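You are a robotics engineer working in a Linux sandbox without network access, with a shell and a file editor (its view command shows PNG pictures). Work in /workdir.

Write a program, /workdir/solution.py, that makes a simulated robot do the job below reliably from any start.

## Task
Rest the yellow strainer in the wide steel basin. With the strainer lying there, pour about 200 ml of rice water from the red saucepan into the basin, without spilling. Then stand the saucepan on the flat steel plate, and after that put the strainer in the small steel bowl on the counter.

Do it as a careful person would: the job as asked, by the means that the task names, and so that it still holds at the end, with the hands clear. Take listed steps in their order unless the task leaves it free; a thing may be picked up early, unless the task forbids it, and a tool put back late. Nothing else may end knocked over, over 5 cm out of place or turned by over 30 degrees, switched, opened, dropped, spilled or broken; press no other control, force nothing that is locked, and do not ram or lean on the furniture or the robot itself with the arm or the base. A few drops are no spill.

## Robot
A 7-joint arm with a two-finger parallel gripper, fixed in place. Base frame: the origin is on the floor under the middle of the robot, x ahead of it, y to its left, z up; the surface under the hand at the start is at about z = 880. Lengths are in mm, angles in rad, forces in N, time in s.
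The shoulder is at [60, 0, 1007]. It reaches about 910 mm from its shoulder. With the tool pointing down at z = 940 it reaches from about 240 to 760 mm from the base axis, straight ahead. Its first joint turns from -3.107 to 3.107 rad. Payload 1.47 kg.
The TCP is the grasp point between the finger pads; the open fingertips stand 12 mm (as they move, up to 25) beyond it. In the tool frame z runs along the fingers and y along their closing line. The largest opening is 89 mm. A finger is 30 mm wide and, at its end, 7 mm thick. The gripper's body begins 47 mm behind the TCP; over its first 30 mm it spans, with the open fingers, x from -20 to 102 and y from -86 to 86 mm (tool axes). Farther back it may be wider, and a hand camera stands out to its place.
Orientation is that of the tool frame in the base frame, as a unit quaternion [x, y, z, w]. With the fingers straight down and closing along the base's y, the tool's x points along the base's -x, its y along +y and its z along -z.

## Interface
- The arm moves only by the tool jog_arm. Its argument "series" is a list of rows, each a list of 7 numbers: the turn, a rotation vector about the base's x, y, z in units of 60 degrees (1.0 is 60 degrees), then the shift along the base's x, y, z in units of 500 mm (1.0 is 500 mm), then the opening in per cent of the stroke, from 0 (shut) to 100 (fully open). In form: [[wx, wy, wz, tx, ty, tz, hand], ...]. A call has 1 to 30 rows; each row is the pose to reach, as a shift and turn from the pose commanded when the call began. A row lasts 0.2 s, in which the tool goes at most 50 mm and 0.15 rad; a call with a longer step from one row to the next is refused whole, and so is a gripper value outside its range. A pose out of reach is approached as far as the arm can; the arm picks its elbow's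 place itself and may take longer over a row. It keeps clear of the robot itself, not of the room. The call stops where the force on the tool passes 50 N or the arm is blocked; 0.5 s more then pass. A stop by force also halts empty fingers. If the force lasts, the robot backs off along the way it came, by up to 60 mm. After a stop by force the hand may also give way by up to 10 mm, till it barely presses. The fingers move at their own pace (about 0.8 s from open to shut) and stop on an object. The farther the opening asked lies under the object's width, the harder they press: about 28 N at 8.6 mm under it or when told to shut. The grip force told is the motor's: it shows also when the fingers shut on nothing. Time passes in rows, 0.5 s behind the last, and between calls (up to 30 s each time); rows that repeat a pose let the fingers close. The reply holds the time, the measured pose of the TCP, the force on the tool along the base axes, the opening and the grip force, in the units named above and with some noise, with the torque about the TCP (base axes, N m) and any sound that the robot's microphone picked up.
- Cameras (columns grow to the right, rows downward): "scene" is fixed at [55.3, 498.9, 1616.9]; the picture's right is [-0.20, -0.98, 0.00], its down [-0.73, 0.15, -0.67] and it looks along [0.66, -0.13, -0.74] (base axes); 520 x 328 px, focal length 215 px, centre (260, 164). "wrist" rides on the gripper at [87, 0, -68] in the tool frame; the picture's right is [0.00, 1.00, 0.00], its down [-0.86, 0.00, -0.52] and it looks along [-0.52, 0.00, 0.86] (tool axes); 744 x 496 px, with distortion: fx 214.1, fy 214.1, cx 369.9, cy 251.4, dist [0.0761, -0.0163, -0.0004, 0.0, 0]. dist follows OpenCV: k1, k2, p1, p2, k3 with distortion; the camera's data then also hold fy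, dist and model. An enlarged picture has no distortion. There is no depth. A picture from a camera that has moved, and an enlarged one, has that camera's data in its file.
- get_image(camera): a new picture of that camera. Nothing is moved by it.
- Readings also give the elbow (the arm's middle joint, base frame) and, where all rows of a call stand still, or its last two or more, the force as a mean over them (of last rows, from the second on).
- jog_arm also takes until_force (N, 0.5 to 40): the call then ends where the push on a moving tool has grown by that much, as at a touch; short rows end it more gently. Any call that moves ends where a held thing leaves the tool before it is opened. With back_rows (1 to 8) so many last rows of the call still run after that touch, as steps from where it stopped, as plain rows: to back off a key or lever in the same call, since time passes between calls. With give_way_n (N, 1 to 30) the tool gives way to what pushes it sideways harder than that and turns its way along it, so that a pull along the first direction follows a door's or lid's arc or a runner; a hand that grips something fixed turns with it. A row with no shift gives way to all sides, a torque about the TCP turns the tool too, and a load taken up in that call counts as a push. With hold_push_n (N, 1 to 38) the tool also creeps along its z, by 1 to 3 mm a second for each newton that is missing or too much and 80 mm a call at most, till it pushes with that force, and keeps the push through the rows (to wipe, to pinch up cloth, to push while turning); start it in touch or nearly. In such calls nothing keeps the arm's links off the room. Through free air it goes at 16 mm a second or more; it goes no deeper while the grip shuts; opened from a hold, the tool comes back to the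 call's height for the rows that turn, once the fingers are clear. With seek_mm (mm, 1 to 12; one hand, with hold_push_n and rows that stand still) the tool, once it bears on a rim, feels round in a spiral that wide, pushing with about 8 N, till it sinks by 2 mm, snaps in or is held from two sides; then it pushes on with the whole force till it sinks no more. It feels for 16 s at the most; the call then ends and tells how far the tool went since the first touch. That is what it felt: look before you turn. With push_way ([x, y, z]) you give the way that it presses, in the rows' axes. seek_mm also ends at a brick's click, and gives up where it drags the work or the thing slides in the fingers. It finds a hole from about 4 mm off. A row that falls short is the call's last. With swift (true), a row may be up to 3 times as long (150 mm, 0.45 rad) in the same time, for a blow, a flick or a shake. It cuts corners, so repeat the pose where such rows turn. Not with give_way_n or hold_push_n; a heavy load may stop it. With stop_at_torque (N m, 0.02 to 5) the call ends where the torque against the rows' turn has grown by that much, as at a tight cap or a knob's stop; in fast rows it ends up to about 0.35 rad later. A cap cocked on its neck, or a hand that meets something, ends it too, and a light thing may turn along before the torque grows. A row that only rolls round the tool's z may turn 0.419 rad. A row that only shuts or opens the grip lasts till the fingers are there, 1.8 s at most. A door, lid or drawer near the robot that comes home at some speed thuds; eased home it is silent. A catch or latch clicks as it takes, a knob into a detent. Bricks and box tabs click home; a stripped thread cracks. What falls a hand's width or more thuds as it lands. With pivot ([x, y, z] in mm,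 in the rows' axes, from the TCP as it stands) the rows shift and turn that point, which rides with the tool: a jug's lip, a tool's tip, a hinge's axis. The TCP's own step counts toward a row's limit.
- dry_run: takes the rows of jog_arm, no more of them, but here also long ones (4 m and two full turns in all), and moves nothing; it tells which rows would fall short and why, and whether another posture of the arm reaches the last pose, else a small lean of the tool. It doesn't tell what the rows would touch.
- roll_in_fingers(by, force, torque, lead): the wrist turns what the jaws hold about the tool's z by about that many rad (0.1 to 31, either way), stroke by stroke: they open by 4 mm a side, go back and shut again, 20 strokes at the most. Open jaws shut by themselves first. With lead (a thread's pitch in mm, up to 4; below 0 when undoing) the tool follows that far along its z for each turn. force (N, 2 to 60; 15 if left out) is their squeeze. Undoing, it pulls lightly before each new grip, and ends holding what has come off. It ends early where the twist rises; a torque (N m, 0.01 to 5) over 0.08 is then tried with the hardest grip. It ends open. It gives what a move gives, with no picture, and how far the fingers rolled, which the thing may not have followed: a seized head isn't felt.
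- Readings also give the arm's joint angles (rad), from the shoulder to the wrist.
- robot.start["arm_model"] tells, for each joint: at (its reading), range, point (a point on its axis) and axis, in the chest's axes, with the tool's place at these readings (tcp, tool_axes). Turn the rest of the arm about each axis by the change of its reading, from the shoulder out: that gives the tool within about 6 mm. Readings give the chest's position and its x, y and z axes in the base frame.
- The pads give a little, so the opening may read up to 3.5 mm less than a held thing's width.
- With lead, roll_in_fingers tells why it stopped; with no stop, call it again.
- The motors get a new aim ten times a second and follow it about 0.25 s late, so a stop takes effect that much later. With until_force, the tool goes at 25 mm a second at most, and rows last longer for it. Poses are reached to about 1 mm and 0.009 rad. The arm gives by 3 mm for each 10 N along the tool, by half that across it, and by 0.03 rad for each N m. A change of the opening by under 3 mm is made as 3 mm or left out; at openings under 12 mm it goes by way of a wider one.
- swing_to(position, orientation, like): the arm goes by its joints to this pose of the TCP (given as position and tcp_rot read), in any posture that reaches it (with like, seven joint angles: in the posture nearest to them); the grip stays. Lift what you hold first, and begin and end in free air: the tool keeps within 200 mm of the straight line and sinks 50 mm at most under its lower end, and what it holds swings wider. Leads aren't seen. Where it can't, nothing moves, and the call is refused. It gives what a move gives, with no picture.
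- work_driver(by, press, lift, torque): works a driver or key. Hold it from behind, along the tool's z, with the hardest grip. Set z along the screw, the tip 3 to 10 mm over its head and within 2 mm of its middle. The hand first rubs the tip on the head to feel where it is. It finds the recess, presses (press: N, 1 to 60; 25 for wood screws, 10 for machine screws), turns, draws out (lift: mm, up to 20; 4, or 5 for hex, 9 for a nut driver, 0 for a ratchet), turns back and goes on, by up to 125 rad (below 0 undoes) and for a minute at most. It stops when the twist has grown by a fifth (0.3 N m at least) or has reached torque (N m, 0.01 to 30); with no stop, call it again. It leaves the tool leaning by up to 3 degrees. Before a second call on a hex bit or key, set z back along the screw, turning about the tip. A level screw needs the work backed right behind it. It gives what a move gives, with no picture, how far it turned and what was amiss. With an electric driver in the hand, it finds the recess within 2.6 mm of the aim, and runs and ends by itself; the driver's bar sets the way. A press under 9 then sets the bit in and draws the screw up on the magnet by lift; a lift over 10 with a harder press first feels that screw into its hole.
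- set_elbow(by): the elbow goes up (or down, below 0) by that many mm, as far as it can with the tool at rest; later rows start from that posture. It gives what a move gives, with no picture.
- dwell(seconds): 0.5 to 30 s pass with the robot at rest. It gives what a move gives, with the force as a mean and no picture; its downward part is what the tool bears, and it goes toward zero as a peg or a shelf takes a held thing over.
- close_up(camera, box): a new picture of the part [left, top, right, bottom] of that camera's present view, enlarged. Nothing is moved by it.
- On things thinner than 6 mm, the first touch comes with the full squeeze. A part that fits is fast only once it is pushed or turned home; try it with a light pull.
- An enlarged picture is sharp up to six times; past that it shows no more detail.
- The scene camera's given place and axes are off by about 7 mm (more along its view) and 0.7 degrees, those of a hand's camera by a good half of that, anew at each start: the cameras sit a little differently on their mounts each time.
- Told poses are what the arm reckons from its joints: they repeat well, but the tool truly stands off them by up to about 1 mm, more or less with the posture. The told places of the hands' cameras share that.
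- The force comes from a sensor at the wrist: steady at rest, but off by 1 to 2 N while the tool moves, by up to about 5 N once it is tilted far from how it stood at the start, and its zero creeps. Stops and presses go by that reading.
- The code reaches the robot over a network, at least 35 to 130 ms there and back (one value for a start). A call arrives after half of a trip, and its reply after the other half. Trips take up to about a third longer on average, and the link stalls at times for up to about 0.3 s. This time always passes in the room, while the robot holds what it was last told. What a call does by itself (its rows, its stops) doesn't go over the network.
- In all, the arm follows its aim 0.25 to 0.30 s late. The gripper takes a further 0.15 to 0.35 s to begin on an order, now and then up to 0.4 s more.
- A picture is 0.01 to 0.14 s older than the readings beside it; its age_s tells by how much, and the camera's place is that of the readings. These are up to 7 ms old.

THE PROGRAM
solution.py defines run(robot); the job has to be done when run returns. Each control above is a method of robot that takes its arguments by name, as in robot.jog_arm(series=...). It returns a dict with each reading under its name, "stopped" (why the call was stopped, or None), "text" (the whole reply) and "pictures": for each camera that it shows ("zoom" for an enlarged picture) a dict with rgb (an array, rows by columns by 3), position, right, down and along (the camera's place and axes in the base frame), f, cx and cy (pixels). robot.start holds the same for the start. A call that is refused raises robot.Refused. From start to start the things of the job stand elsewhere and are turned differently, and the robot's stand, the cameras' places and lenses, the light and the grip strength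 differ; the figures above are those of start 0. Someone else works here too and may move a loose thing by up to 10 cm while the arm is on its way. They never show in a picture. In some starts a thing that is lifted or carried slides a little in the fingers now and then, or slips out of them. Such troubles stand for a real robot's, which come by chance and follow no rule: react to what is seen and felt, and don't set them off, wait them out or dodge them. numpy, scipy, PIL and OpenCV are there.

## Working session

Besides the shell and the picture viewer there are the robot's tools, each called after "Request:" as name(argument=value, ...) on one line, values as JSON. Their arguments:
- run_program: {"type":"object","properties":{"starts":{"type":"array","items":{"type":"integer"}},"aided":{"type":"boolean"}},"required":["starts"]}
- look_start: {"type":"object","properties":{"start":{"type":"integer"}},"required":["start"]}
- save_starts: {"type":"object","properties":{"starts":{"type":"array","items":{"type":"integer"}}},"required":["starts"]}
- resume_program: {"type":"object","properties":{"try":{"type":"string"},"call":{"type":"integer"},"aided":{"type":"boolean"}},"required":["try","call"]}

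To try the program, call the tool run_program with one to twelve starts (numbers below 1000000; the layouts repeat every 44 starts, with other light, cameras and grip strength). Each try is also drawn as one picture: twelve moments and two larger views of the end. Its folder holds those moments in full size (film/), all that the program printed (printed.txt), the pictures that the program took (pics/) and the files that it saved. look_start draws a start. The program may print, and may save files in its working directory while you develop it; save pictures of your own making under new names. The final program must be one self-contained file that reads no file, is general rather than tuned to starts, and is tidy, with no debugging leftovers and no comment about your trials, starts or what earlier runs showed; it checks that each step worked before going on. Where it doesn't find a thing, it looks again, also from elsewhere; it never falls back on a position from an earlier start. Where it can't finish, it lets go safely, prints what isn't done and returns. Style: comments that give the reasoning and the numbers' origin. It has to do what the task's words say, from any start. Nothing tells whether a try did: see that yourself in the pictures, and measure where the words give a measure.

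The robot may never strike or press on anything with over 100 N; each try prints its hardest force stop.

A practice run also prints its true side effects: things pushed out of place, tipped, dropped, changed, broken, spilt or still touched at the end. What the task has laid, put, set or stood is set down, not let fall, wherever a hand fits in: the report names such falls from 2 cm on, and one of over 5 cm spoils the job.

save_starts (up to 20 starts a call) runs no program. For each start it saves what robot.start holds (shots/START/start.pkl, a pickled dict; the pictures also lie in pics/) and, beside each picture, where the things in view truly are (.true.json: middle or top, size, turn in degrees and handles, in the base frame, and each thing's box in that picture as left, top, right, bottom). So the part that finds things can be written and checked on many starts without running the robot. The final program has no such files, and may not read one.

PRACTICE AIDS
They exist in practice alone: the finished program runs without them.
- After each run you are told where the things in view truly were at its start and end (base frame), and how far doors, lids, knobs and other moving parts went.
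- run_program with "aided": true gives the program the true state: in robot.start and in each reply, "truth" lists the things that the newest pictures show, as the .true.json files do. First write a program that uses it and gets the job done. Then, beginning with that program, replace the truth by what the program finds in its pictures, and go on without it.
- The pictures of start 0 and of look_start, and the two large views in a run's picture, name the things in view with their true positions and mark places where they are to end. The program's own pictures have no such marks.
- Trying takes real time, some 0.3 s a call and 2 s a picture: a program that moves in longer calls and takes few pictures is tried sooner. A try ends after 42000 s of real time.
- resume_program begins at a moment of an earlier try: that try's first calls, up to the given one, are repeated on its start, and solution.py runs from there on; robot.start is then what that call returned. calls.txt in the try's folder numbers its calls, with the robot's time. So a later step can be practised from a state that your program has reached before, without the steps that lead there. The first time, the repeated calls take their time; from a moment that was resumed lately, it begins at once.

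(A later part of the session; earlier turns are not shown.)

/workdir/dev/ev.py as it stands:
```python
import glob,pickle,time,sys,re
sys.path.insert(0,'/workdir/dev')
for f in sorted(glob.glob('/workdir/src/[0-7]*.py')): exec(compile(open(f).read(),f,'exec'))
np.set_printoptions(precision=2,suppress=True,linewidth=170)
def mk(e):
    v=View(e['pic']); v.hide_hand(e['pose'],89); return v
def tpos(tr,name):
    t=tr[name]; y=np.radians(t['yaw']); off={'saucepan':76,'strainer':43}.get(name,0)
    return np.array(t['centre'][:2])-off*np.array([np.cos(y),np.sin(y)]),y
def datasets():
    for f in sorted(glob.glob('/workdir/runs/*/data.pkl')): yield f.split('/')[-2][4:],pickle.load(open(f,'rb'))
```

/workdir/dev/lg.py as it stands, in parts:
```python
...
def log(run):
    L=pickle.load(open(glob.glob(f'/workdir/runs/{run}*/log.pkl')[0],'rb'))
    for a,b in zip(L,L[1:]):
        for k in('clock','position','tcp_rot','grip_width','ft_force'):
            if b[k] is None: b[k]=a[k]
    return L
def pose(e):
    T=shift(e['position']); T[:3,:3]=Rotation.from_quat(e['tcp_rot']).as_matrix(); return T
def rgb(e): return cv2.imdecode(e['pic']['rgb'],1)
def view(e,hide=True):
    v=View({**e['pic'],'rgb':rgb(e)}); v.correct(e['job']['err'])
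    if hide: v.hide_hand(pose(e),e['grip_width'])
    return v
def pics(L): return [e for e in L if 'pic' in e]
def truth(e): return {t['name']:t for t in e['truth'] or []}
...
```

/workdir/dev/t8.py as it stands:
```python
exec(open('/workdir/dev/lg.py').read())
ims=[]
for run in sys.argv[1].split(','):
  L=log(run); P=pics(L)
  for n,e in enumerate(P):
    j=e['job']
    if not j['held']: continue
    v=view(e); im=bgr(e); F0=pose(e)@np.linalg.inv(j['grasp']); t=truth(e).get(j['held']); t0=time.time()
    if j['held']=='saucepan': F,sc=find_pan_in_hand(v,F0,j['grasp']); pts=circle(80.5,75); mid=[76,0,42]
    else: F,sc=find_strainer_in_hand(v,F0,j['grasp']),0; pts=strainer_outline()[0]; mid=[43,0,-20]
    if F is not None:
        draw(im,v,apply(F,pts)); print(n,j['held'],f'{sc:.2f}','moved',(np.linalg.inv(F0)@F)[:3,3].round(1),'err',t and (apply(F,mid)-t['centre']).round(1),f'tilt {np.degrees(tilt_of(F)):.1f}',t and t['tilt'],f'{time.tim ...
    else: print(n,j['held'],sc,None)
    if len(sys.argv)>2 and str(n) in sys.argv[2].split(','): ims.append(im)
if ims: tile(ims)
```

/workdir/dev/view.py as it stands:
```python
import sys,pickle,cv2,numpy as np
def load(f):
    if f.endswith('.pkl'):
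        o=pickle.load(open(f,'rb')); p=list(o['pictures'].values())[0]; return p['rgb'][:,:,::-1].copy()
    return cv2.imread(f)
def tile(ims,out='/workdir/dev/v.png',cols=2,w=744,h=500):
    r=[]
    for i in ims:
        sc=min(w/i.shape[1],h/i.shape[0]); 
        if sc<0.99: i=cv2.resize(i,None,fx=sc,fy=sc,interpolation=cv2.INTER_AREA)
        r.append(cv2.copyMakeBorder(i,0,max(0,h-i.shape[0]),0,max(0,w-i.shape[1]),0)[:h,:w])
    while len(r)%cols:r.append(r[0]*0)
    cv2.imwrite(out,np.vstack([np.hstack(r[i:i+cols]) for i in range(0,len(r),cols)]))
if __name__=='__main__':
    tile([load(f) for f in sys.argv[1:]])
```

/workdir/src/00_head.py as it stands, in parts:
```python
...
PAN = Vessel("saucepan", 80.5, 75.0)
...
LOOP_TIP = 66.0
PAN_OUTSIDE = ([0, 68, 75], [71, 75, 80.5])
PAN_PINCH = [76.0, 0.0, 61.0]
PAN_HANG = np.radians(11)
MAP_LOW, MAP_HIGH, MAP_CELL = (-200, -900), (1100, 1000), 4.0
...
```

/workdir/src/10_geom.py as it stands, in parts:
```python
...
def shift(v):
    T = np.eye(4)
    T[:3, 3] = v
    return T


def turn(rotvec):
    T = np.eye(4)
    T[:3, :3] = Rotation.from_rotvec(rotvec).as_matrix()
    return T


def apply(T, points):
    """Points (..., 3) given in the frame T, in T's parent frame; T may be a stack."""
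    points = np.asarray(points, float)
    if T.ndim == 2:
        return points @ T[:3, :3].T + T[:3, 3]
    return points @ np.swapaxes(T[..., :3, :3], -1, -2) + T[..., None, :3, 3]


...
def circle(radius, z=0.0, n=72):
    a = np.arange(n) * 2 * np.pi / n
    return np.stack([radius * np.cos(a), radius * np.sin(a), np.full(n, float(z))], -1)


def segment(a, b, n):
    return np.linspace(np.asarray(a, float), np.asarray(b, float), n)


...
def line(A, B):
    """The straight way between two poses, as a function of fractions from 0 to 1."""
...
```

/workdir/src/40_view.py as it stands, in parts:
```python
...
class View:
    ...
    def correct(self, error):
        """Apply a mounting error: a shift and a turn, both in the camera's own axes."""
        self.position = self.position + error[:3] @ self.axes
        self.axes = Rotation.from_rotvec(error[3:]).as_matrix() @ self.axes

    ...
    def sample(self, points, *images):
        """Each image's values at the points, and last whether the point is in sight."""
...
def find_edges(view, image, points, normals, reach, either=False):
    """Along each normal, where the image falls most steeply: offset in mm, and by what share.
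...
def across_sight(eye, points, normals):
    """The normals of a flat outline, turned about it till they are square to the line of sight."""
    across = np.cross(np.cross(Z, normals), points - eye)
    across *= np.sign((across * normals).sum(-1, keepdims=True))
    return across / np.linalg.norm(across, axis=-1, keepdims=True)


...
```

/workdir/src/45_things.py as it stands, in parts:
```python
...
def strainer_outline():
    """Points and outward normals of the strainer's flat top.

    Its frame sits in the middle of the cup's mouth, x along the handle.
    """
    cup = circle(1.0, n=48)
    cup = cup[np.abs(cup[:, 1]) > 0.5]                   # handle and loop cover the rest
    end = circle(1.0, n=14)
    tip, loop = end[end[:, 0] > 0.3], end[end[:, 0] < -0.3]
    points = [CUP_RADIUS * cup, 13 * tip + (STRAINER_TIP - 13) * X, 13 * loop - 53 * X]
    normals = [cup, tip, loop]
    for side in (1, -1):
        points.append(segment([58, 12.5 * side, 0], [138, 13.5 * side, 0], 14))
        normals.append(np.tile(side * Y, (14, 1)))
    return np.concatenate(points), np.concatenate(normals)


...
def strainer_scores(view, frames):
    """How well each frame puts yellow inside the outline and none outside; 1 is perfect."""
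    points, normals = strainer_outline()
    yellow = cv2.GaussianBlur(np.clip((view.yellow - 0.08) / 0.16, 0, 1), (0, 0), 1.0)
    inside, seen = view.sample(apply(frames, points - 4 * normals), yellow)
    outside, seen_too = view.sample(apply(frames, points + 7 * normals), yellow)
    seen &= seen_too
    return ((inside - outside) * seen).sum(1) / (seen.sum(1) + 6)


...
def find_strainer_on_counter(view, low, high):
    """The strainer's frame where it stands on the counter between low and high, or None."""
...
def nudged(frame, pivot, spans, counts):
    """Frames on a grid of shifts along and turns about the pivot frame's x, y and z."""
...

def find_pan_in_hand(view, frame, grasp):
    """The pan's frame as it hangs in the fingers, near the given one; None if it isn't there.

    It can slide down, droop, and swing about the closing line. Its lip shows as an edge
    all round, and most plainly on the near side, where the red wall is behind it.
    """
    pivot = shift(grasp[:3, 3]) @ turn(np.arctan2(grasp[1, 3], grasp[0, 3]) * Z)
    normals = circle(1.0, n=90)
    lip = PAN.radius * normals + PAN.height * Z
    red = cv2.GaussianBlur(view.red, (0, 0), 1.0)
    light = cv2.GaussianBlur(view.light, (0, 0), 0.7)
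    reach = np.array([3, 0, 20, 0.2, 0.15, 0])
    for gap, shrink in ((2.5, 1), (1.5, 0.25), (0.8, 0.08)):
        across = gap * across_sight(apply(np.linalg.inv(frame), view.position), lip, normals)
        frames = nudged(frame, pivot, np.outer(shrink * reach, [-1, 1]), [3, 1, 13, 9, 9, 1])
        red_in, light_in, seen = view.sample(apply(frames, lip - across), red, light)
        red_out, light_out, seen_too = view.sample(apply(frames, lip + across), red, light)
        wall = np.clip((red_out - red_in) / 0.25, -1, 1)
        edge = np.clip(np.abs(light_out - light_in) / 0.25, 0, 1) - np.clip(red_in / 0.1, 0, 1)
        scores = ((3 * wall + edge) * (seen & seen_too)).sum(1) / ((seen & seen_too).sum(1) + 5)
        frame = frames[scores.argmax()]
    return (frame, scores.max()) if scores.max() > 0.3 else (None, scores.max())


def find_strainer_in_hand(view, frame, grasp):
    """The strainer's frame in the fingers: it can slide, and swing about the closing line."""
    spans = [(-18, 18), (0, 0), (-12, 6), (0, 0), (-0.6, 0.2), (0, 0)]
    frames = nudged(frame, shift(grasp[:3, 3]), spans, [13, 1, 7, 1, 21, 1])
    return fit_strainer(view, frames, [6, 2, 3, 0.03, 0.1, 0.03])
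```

View /workdir/dev/v.png

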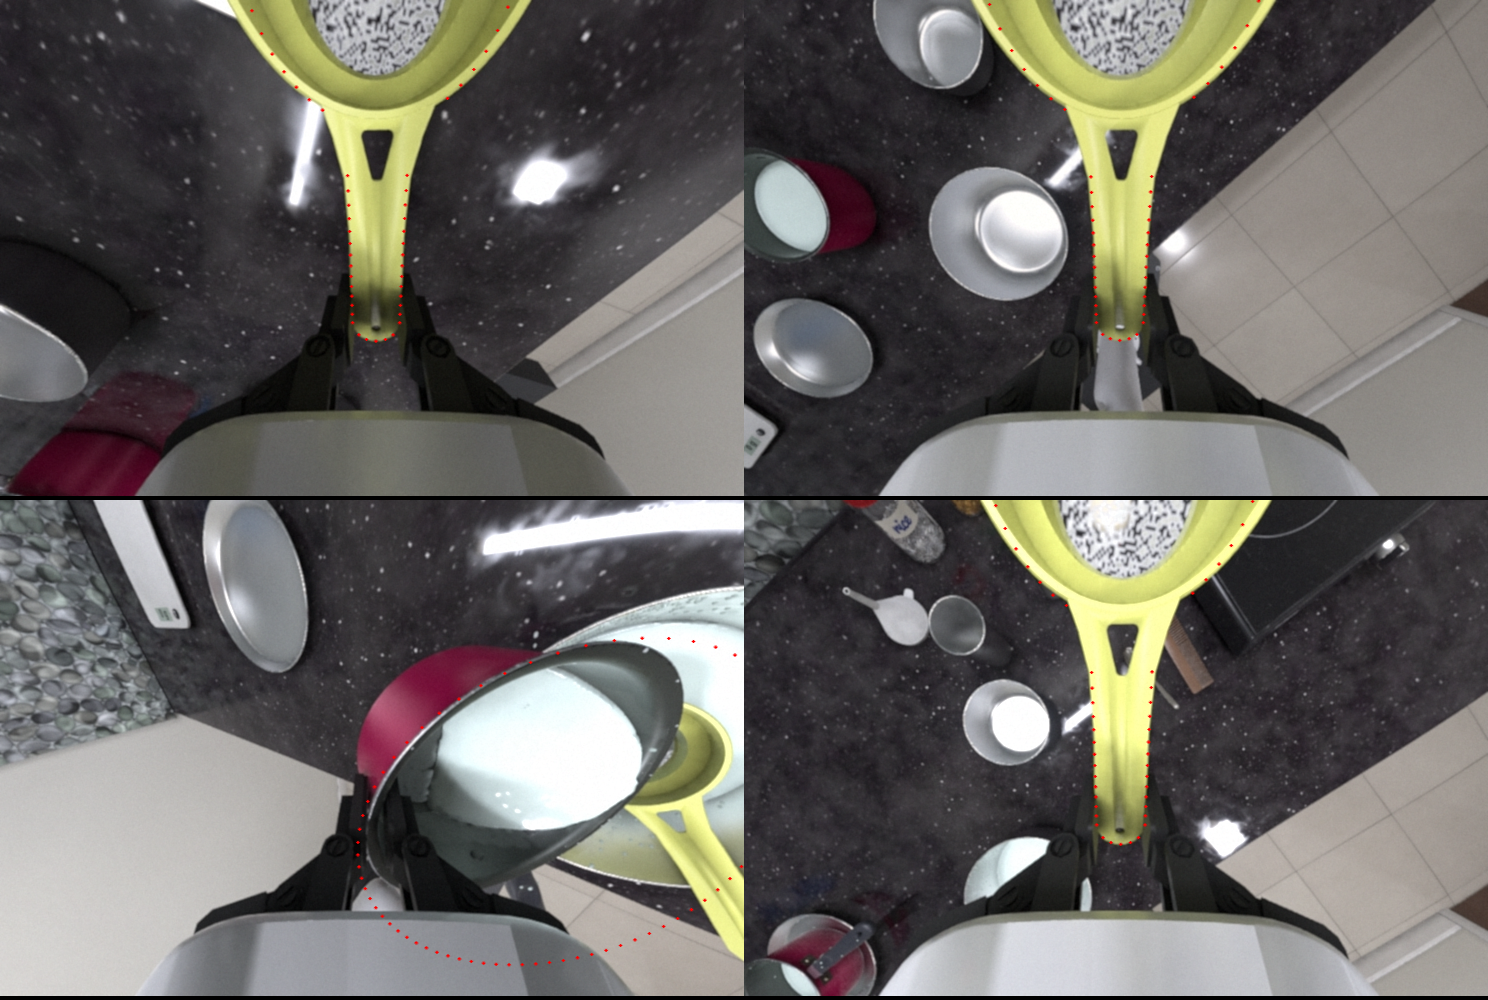

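```bash
cd /workdir; cat > dev/t9.py <<'E'
exec(open('/workdir/dev/lg.py').read())
L=log('014'); P=pics(L)
for n in (10,30):
    e=P[n]; v=view(e,False); F=pose(e)@np.linalg.inv(e['job']['grasp']); y=np.maximum(v.yellow,0)*(v.rgb[...,1]+40); s=np.arange(42,150,8.)
    out=[]
    for side in(1,-1):
        pts=np.c_[s,side*14+0*s,0*s]; o,f=find_edges(v,y,apply(F,pts),np.tile(side*F[:3,1],(len(s),1)),8); out.append(14+o)
    print(s,'\n',(out[0]+out[1])/2)
    N=circle(1.,n=36); o,f=find_edges(v,y,apply(F,41*N),N@F[:3,:3].T,6); print((41+o)[f>.3])
    o,f=find_edges(v,y,apply(F,[[152,0,0]]),F[None,:3,0],8); print('tip',152+o)
cal=pickle.load(open('/workdir/dev/cal.pkl','rb')); W=[]
for name,d in datasets():
    v=mk(d['strainer']); v.correct(cal[name]); F=find_strainer_on_counter(v,MAP_LOW,MAP_HIGH); y=np.maximum(v.yellow,0)*(v.rgb[...,1]+40)
    W.append(np.mean([14+find_edges(v,y,apply(F,np.c_[s,side*14+0*s,0*s]),np.tile(side*F[:3,1],(len(s),1)),8)[0] for side in(1,-1)],0))
print(np.median(W,0))
e=P[17]; v=view(e); F,_=find_pan_in_hand(view(P[22]),pose(P[22])@np.linalg.inv(P[22]['job']['grasp']),e['job']['grasp'])
v=view(P[22]); N=circle(1.,n=72); eye=apply(np.linalg.inv(F),v.position); near=N@eye>90; pts=(70*N+3*Z)[near]; A=across_sight(eye,pts,N[near])
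o,f=find_edges(v,np.maximum(v.red,0)*200,apply(F,pts),A@F[:3,:3].T,8); print(eye,o,f)
E
python3 dev/t9.py
```

```text
[ 42.  50.  58.  66.  74.  82.  90.  98. 106. 114. 122. 130. 138. 146.] 
 [15.75 13.88 12.25 12.   11.75 11.62 11.88 12.12 12.5  12.38 13.88 15.   11.88  8.75]
[43.25 45.25 41.   41.   41.   41.5  41.5  41.5  41.25 46.  ]
tip [149.75]
[ 42.  50.  58.  66.  74.  82.  90.  98. 106. 114. 122. 130. 138. 146.] 
 [15.75 13.88 12.5  12.25 12.12 11.88 12.   12.5  12.88 13.12 13.38 14.25 14.   10.25]
[42.25 45.75 40.25 40.5  41.   40.5  40.5  40.   44.75]
tip [153.25]
[17.38 15.25 13.62 13.12 12.88 12.62 12.75 13.12 13.5  13.62 13.88 13.88 13.62 11.  ]
[-121.16  -46.19  143.68] [2.5  2.25 1.75 1.5  2.25 2.25 2.5  2.5  2.75 1.5  3.25 3.5  4.25 4.75 4.25 4.   4.75 5.   5.25] [0.72 0.73 0.78 0.77 0.75 0.72 0.72 0.71 0.57 0.2  0.29 0.45 0.52 0.42 0.45 0.45 0.55 0.7  0.69]
```

```bash
cd /workdir; python3 - <<'E'
p='/workdir/src/45_things.py'; s=open(p).read()
s=s.replace("""        points.append(segment([58, 12.5 * side, 0], [138, 13.5 * side, 0], 14))
""","""        along = np.linspace(58, 138, 14)
        points.append(np.c_[along, side * np.interp(along, *HANDLE_HALF_WIDTH), 0 * along])
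""")
s=s.replace("""    inside, seen = view.sample(apply(frames, points - 4 * normals), yellow)
    outside, seen_too = view.sample(apply(frames, points + 7 * normals), yellow)
""","""    gap = np.clip(np.linalg.norm(frames[0, :3, 3] - view.position) / 80, 1.5, 4)     # about 3 pixels
    inside, seen = view.sample(apply(frames, points - gap * normals), yellow)
    outside, seen_too = view.sample(apply(frames, points + 1.5 * gap * normals), yellow)
""")
a=s.index('def find_pan_in_hand'); b=s.index('def find_strainer_in_hand')
s=s[:a]+'''def find_pan_in_hand(view, frame, grasp):
    """The pan's frame as it hangs in the fingers, near the given one; None if it isn't there.

    It can slide down, droop, and swing about the closing line. On the near side the red
    wall shows between lip and foot; elsewhere the lip is only a faint edge.
    """
    pivot = shift(grasp[:3, 3]) @ turn(np.arctan2(grasp[1, 3], grasp[0, 3]) * Z)
    red = cv2.GaussianBlur(view.red, (0, 0), 1.0)
    light = cv2.GaussianBlur(view.light, (0, 0), 0.7)
    normals = circle(1.0, n=90)
    lip, foot = PAN.radius * normals + PAN.height * Z, PAN_OUTSIDE[1][0] * normals
    reach = np.array([3, 0, 14, 0.24, 0.14, 0])
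    frame = frame @ shift(-9 * Z)

    def step(image, frames, points, normals, gap):
        """The image's rise outward across an outline, and the points' weights for a mean."""
        across = gap * across_sight(eye, points, normals)
        inside, seen = view.sample(apply(frames, points - across), image)
        outside, seen_too = view.sample(apply(frames, points + across), image)
        seen &= seen_too
        return np.clip((outside - inside) / 0.25, -1, 1) * seen / (seen.sum(1, keepdims=True) + 3)

    for gap, shrink in ((2.5, 1), (1.5, 0.25), (0.8, 0.08)):
        eye = apply(np.linalg.inv(frame), view.position)
        near = normals @ eye > PAN.radius + 8
        frames = nudged(frame, pivot, np.outer(shrink * reach, [-1, 1]), [3, 1, 11, 9, 9, 1])
        scores = (step(red, frames, lip[near], normals[near], gap).sum(1)
                  - step(red, frames, foot[near], normals[near], 3).sum(1)
                  + 2 * np.abs(step(light, frames, lip, normals, gap)).sum(1))
        frame = frames[scores.argmax()]
    return (frame, scores.max()) if scores.max() > 0.3 else (None, scores.max())


'''+s[b:]
open(p,'w').write(s)
p='/workdir/src/00_head.py'; s=open(p).read()
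s+="HANDLE_HALF_WIDTH = ([58, 80, 125, 138], [12.4, 11.8, 13.1, 12.9])\n"
s=s.replace("PAN_OUTSIDE = ([0, 68, 75], [71, 75, 80.5])","PAN_OUTSIDE = ([0, 68, 75], [71, 75, 80.5])").replace("PAN_PINCH = [76.0","PAN_PINCH = [72.0")
open(p,'w').write(s)
E
python3 dev/t8.py 014
```

```text
10 strainer 0.00 moved [ 1.  -0.2 -6.8] err [-1.7  1.1 -4.5] tilt 1.3 0 0.0
11 strainer 0.00 moved [ 1.5  0.3 -9.5] err [-0.6 -0.5 -7.5] tilt 16.0 18 0.0
16 saucepan 3.19 moved [-1.3 -1.3 -4.2] err [ 0.8  1.1 -2. ] tilt 1.3 0 0.2
17 saucepan 2.67 moved [-1.7 -0.1 -8.2] err [ 2.6 -2.4 -7.1] tilt 1.1 0 0.2
18 saucepan 3.15 moved [ -2.5  -0.9 -15.6] err [-1.7 -1.3 -6.9] tilt 1.2 1 0.2
19 saucepan 2.79 moved [ -2.7   1.8 -14.4] err [-1.4  2.5 -5. ] tilt 41.1 44 0.2
20 saucepan 3.13 moved [ -3.3  -1.9 -12.9] err [-0.6  1.4 -5.8] tilt 1.6 0 0.2
21 saucepan 3.13 moved [ -3.2  -1.7 -12.9] err [-0.6  1.4 -5.7] tilt 1.5 0 0.2
22 saucepan 2.66 moved [ -0.9  -5.6 -13.8] err [-2.7 -0.4 -3.6] tilt 4.4 2 0.2
30 strainer 0.00 moved [-0.4  0.3 -4.1] err [-1.6 -1.6 -2.6] tilt 19.8 19 0.0
31 strainer 0.00 moved [-0.6  0.3 -0.6] err [-0.9  0.9  2.3] tilt 24.0 21 0.0
```

```bash
cd /workdir; cat > dev/t9.py <<'E'
exec(open('/workdir/dev/lg.py').read())
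L=log('014'); P=pics(L); ims=[]
for n in (16,17,20):
    e=P[n]; v=view(e); t=truth(e)['saucepan']; y=np.radians(t['yaw']); F=shift(t['centre'])@turn(y*Z)@shift([-76,0,-42.3])
    N=circle(1.,n=72); eye=apply(np.linalg.inv(F),v.position); near=N@eye>88
    for nm,pts,sg in(('lip',80.5*N+75*Z,-1),('foot',71*N,1)):
        A=across_sight(eye,pts,N)[near]; o,f=find_edges(v,np.maximum(v.red,0)*200,apply(F,pts[near]),sg*A@F[:3,:3].T,8); print(n,nm,(sg*o)[f>.2])
    N=circle(1.0,n=720); pts=80.5*N+75*Z; A=across_sight(eye,pts,N); Q=pts[None]+np.arange(10,-10,-0.2)[:,None,None]*A[None]
    r,l,seen=v.sample(apply(F,Q),cv2.GaussianBlur(v.red,(0,0),1),v.light)
    for im in (128+r*1200,(l-3.3)*110):
        im[~seen]*=0.5; im=cv2.cvtColor(cv2.resize(np.clip(im,0,255).astype(np.uint8),None,fx=2,fy=1),cv2.COLOR_GRAY2BGR); im[50,::6]=(0,255,255); ims.append(im)
tile(ims,cols=1,w=1440,h=103)
E
python3 dev/t9.py
```

```text
16 lip [0.75 0.5  1.25 0.25 1.5  1.25 1.5  1.25 1.25 1.25 1.  ]
16 foot [ 1.    1.5   1.    0.5   0.25  0.   -0.25 -0.25 -0.25  0.    0.    0.    0.   -0.25 -0.5  -0.25  0.    0.    0.25]
17 lip [2.5  1.25 4.75 0.5  1.   1.   1.   1.25 0.75 0.75 0.5 ]
17 foot [ 1.75  1.25  0.75  0.25  0.25  0.   -0.25 -0.25 -0.5  -0.25 -0.5  -0.75 -0.25  0.   -0.5   1.25  0.5   0.25]
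20 lip [-0.5  -0.25  0.5   0.75  0.5   0.25 -0.   -0.  ]
20 foot [ 1.    0.25  0.75  0.    0.   -0.25 -0.5  -0.5  -0.5  -0.5  -0.75 -0.75 -1.   -0.5  -0.5  -0.25 -0.25  0.  ]
```

View /workdir/dev/v.png

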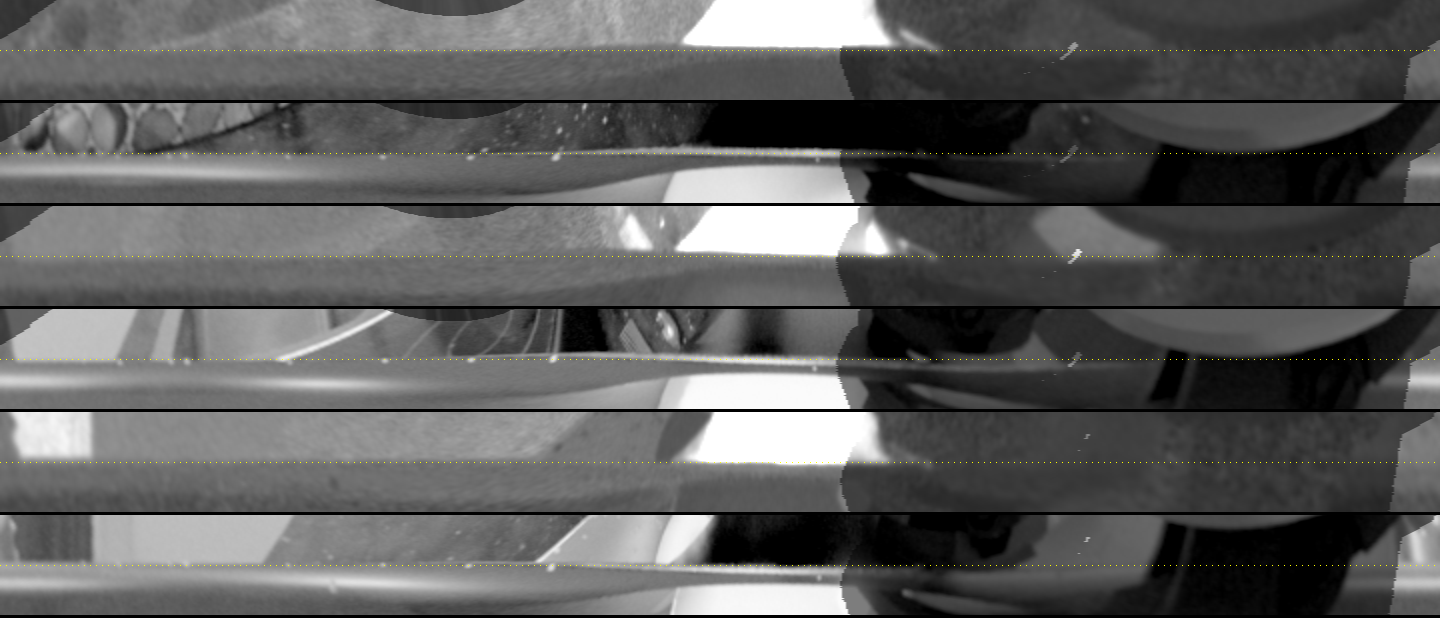

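```bash
cd /workdir; python3 - <<'E'
p='/workdir/src/45_things.py'; s=open(p).read()
s=s.replace("    light = cv2.GaussianBlur(view.light, (0, 0), 0.7)\n    normals","    normals")
s=s.replace("PAN.radius * normals + PAN.height * Z, PAN_OUT","PAN.radius * normals + (PAN.height - 0.6) * Z, PAN_OUT")
s=s.replace('''    def step(image, frames, points, normals, gap):
        """The image's rise outward across an outline, and the points' weights for a mean."""''','''    def rise(frames, points, normals, gap, full):
        """The mean rise of redness outward across an outline, as a share of a full step."""''')
s=s.replace("points - across), image)","points - across), red)").replace("points + across), image)","points + across), red)")
s=s.replace("return np.clip((outside - inside) / 0.25, -1, 1) * seen / (seen.sum(1, keepdims=True) + 3)","return (np.tanh((outside - inside) / full) * seen).sum(1) / (seen.sum(1) + 3)")
a=s.index("        scores = (step(red"); b=s.index("        frame = frames[scores.argmax()]\n    return (frame")
s=s[:a]+"""        scores = (rise(frames, lip[near], normals[near], gap, 0.4) + 2 * rise(frames, lip, normals, gap, 0.04)
                  - rise(frames, foot[near], normals[near], gap + 1, 0.25))
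"""+s[b:]
s=s.replace("((2.5, 1), (1.5, 0.25), (0.8, 0.08))","((2.5, 1), (1.8, 0.3), (1.2, 0.12), (1.2, 0.05))")
open(p,'w').write(s)
E
python3 dev/t8.py 014
```

```text
10 strainer 0.00 moved [ 1.  -0.2 -6.8] err [-1.7  1.1 -4.5] tilt 1.3 0 0.0
11 strainer 0.00 moved [ 1.5  0.3 -9.5] err [-0.6 -0.5 -7.5] tilt 16.0 18 0.0
16 saucepan 2.43 moved [-0.8 -2.  -2.9] err [ 1.   0.7 -0.4] tilt 0.9 0 0.2
17 saucepan 1.96 moved [-1.3 -2.8 -2.9] err [ 1.  -0.2  0.3] tilt 0.5 0 0.2
18 saucepan 2.27 moved [ -3.1  -2.9 -10.1] err [-1.8  1.8 -0.5] tilt 0.7 1 0.2
19 saucepan 1.61 moved [ -1.4  -2.6 -16.4] err [-2.3  3.2 -6.1] tilt 46.1 44 0.2
20 saucepan 2.26 moved [-2.  -2.3 -9.1] err [-1.1  2.  -0. ] tilt 0.7 0 0.2
21 saucepan 2.27 moved [-2.  -2.4 -8.9] err [-1.1  2.   0.1] tilt 0.7 0 0.2
22 saucepan 2.19 moved [ -2.2  -3.2 -10. ] err [-2.1  0.4 -0.1] tilt 1.2 2 0.2
30 strainer 0.00 moved [-0.4  0.3 -4.1] err [-1.6 -1.6 -2.6] tilt 19.8 19 0.0
31 strainer 0.00 moved [-0.6  0.3 -0.6] err [-0.9  0.9  2.3] tilt 24.0 21 0.0
```

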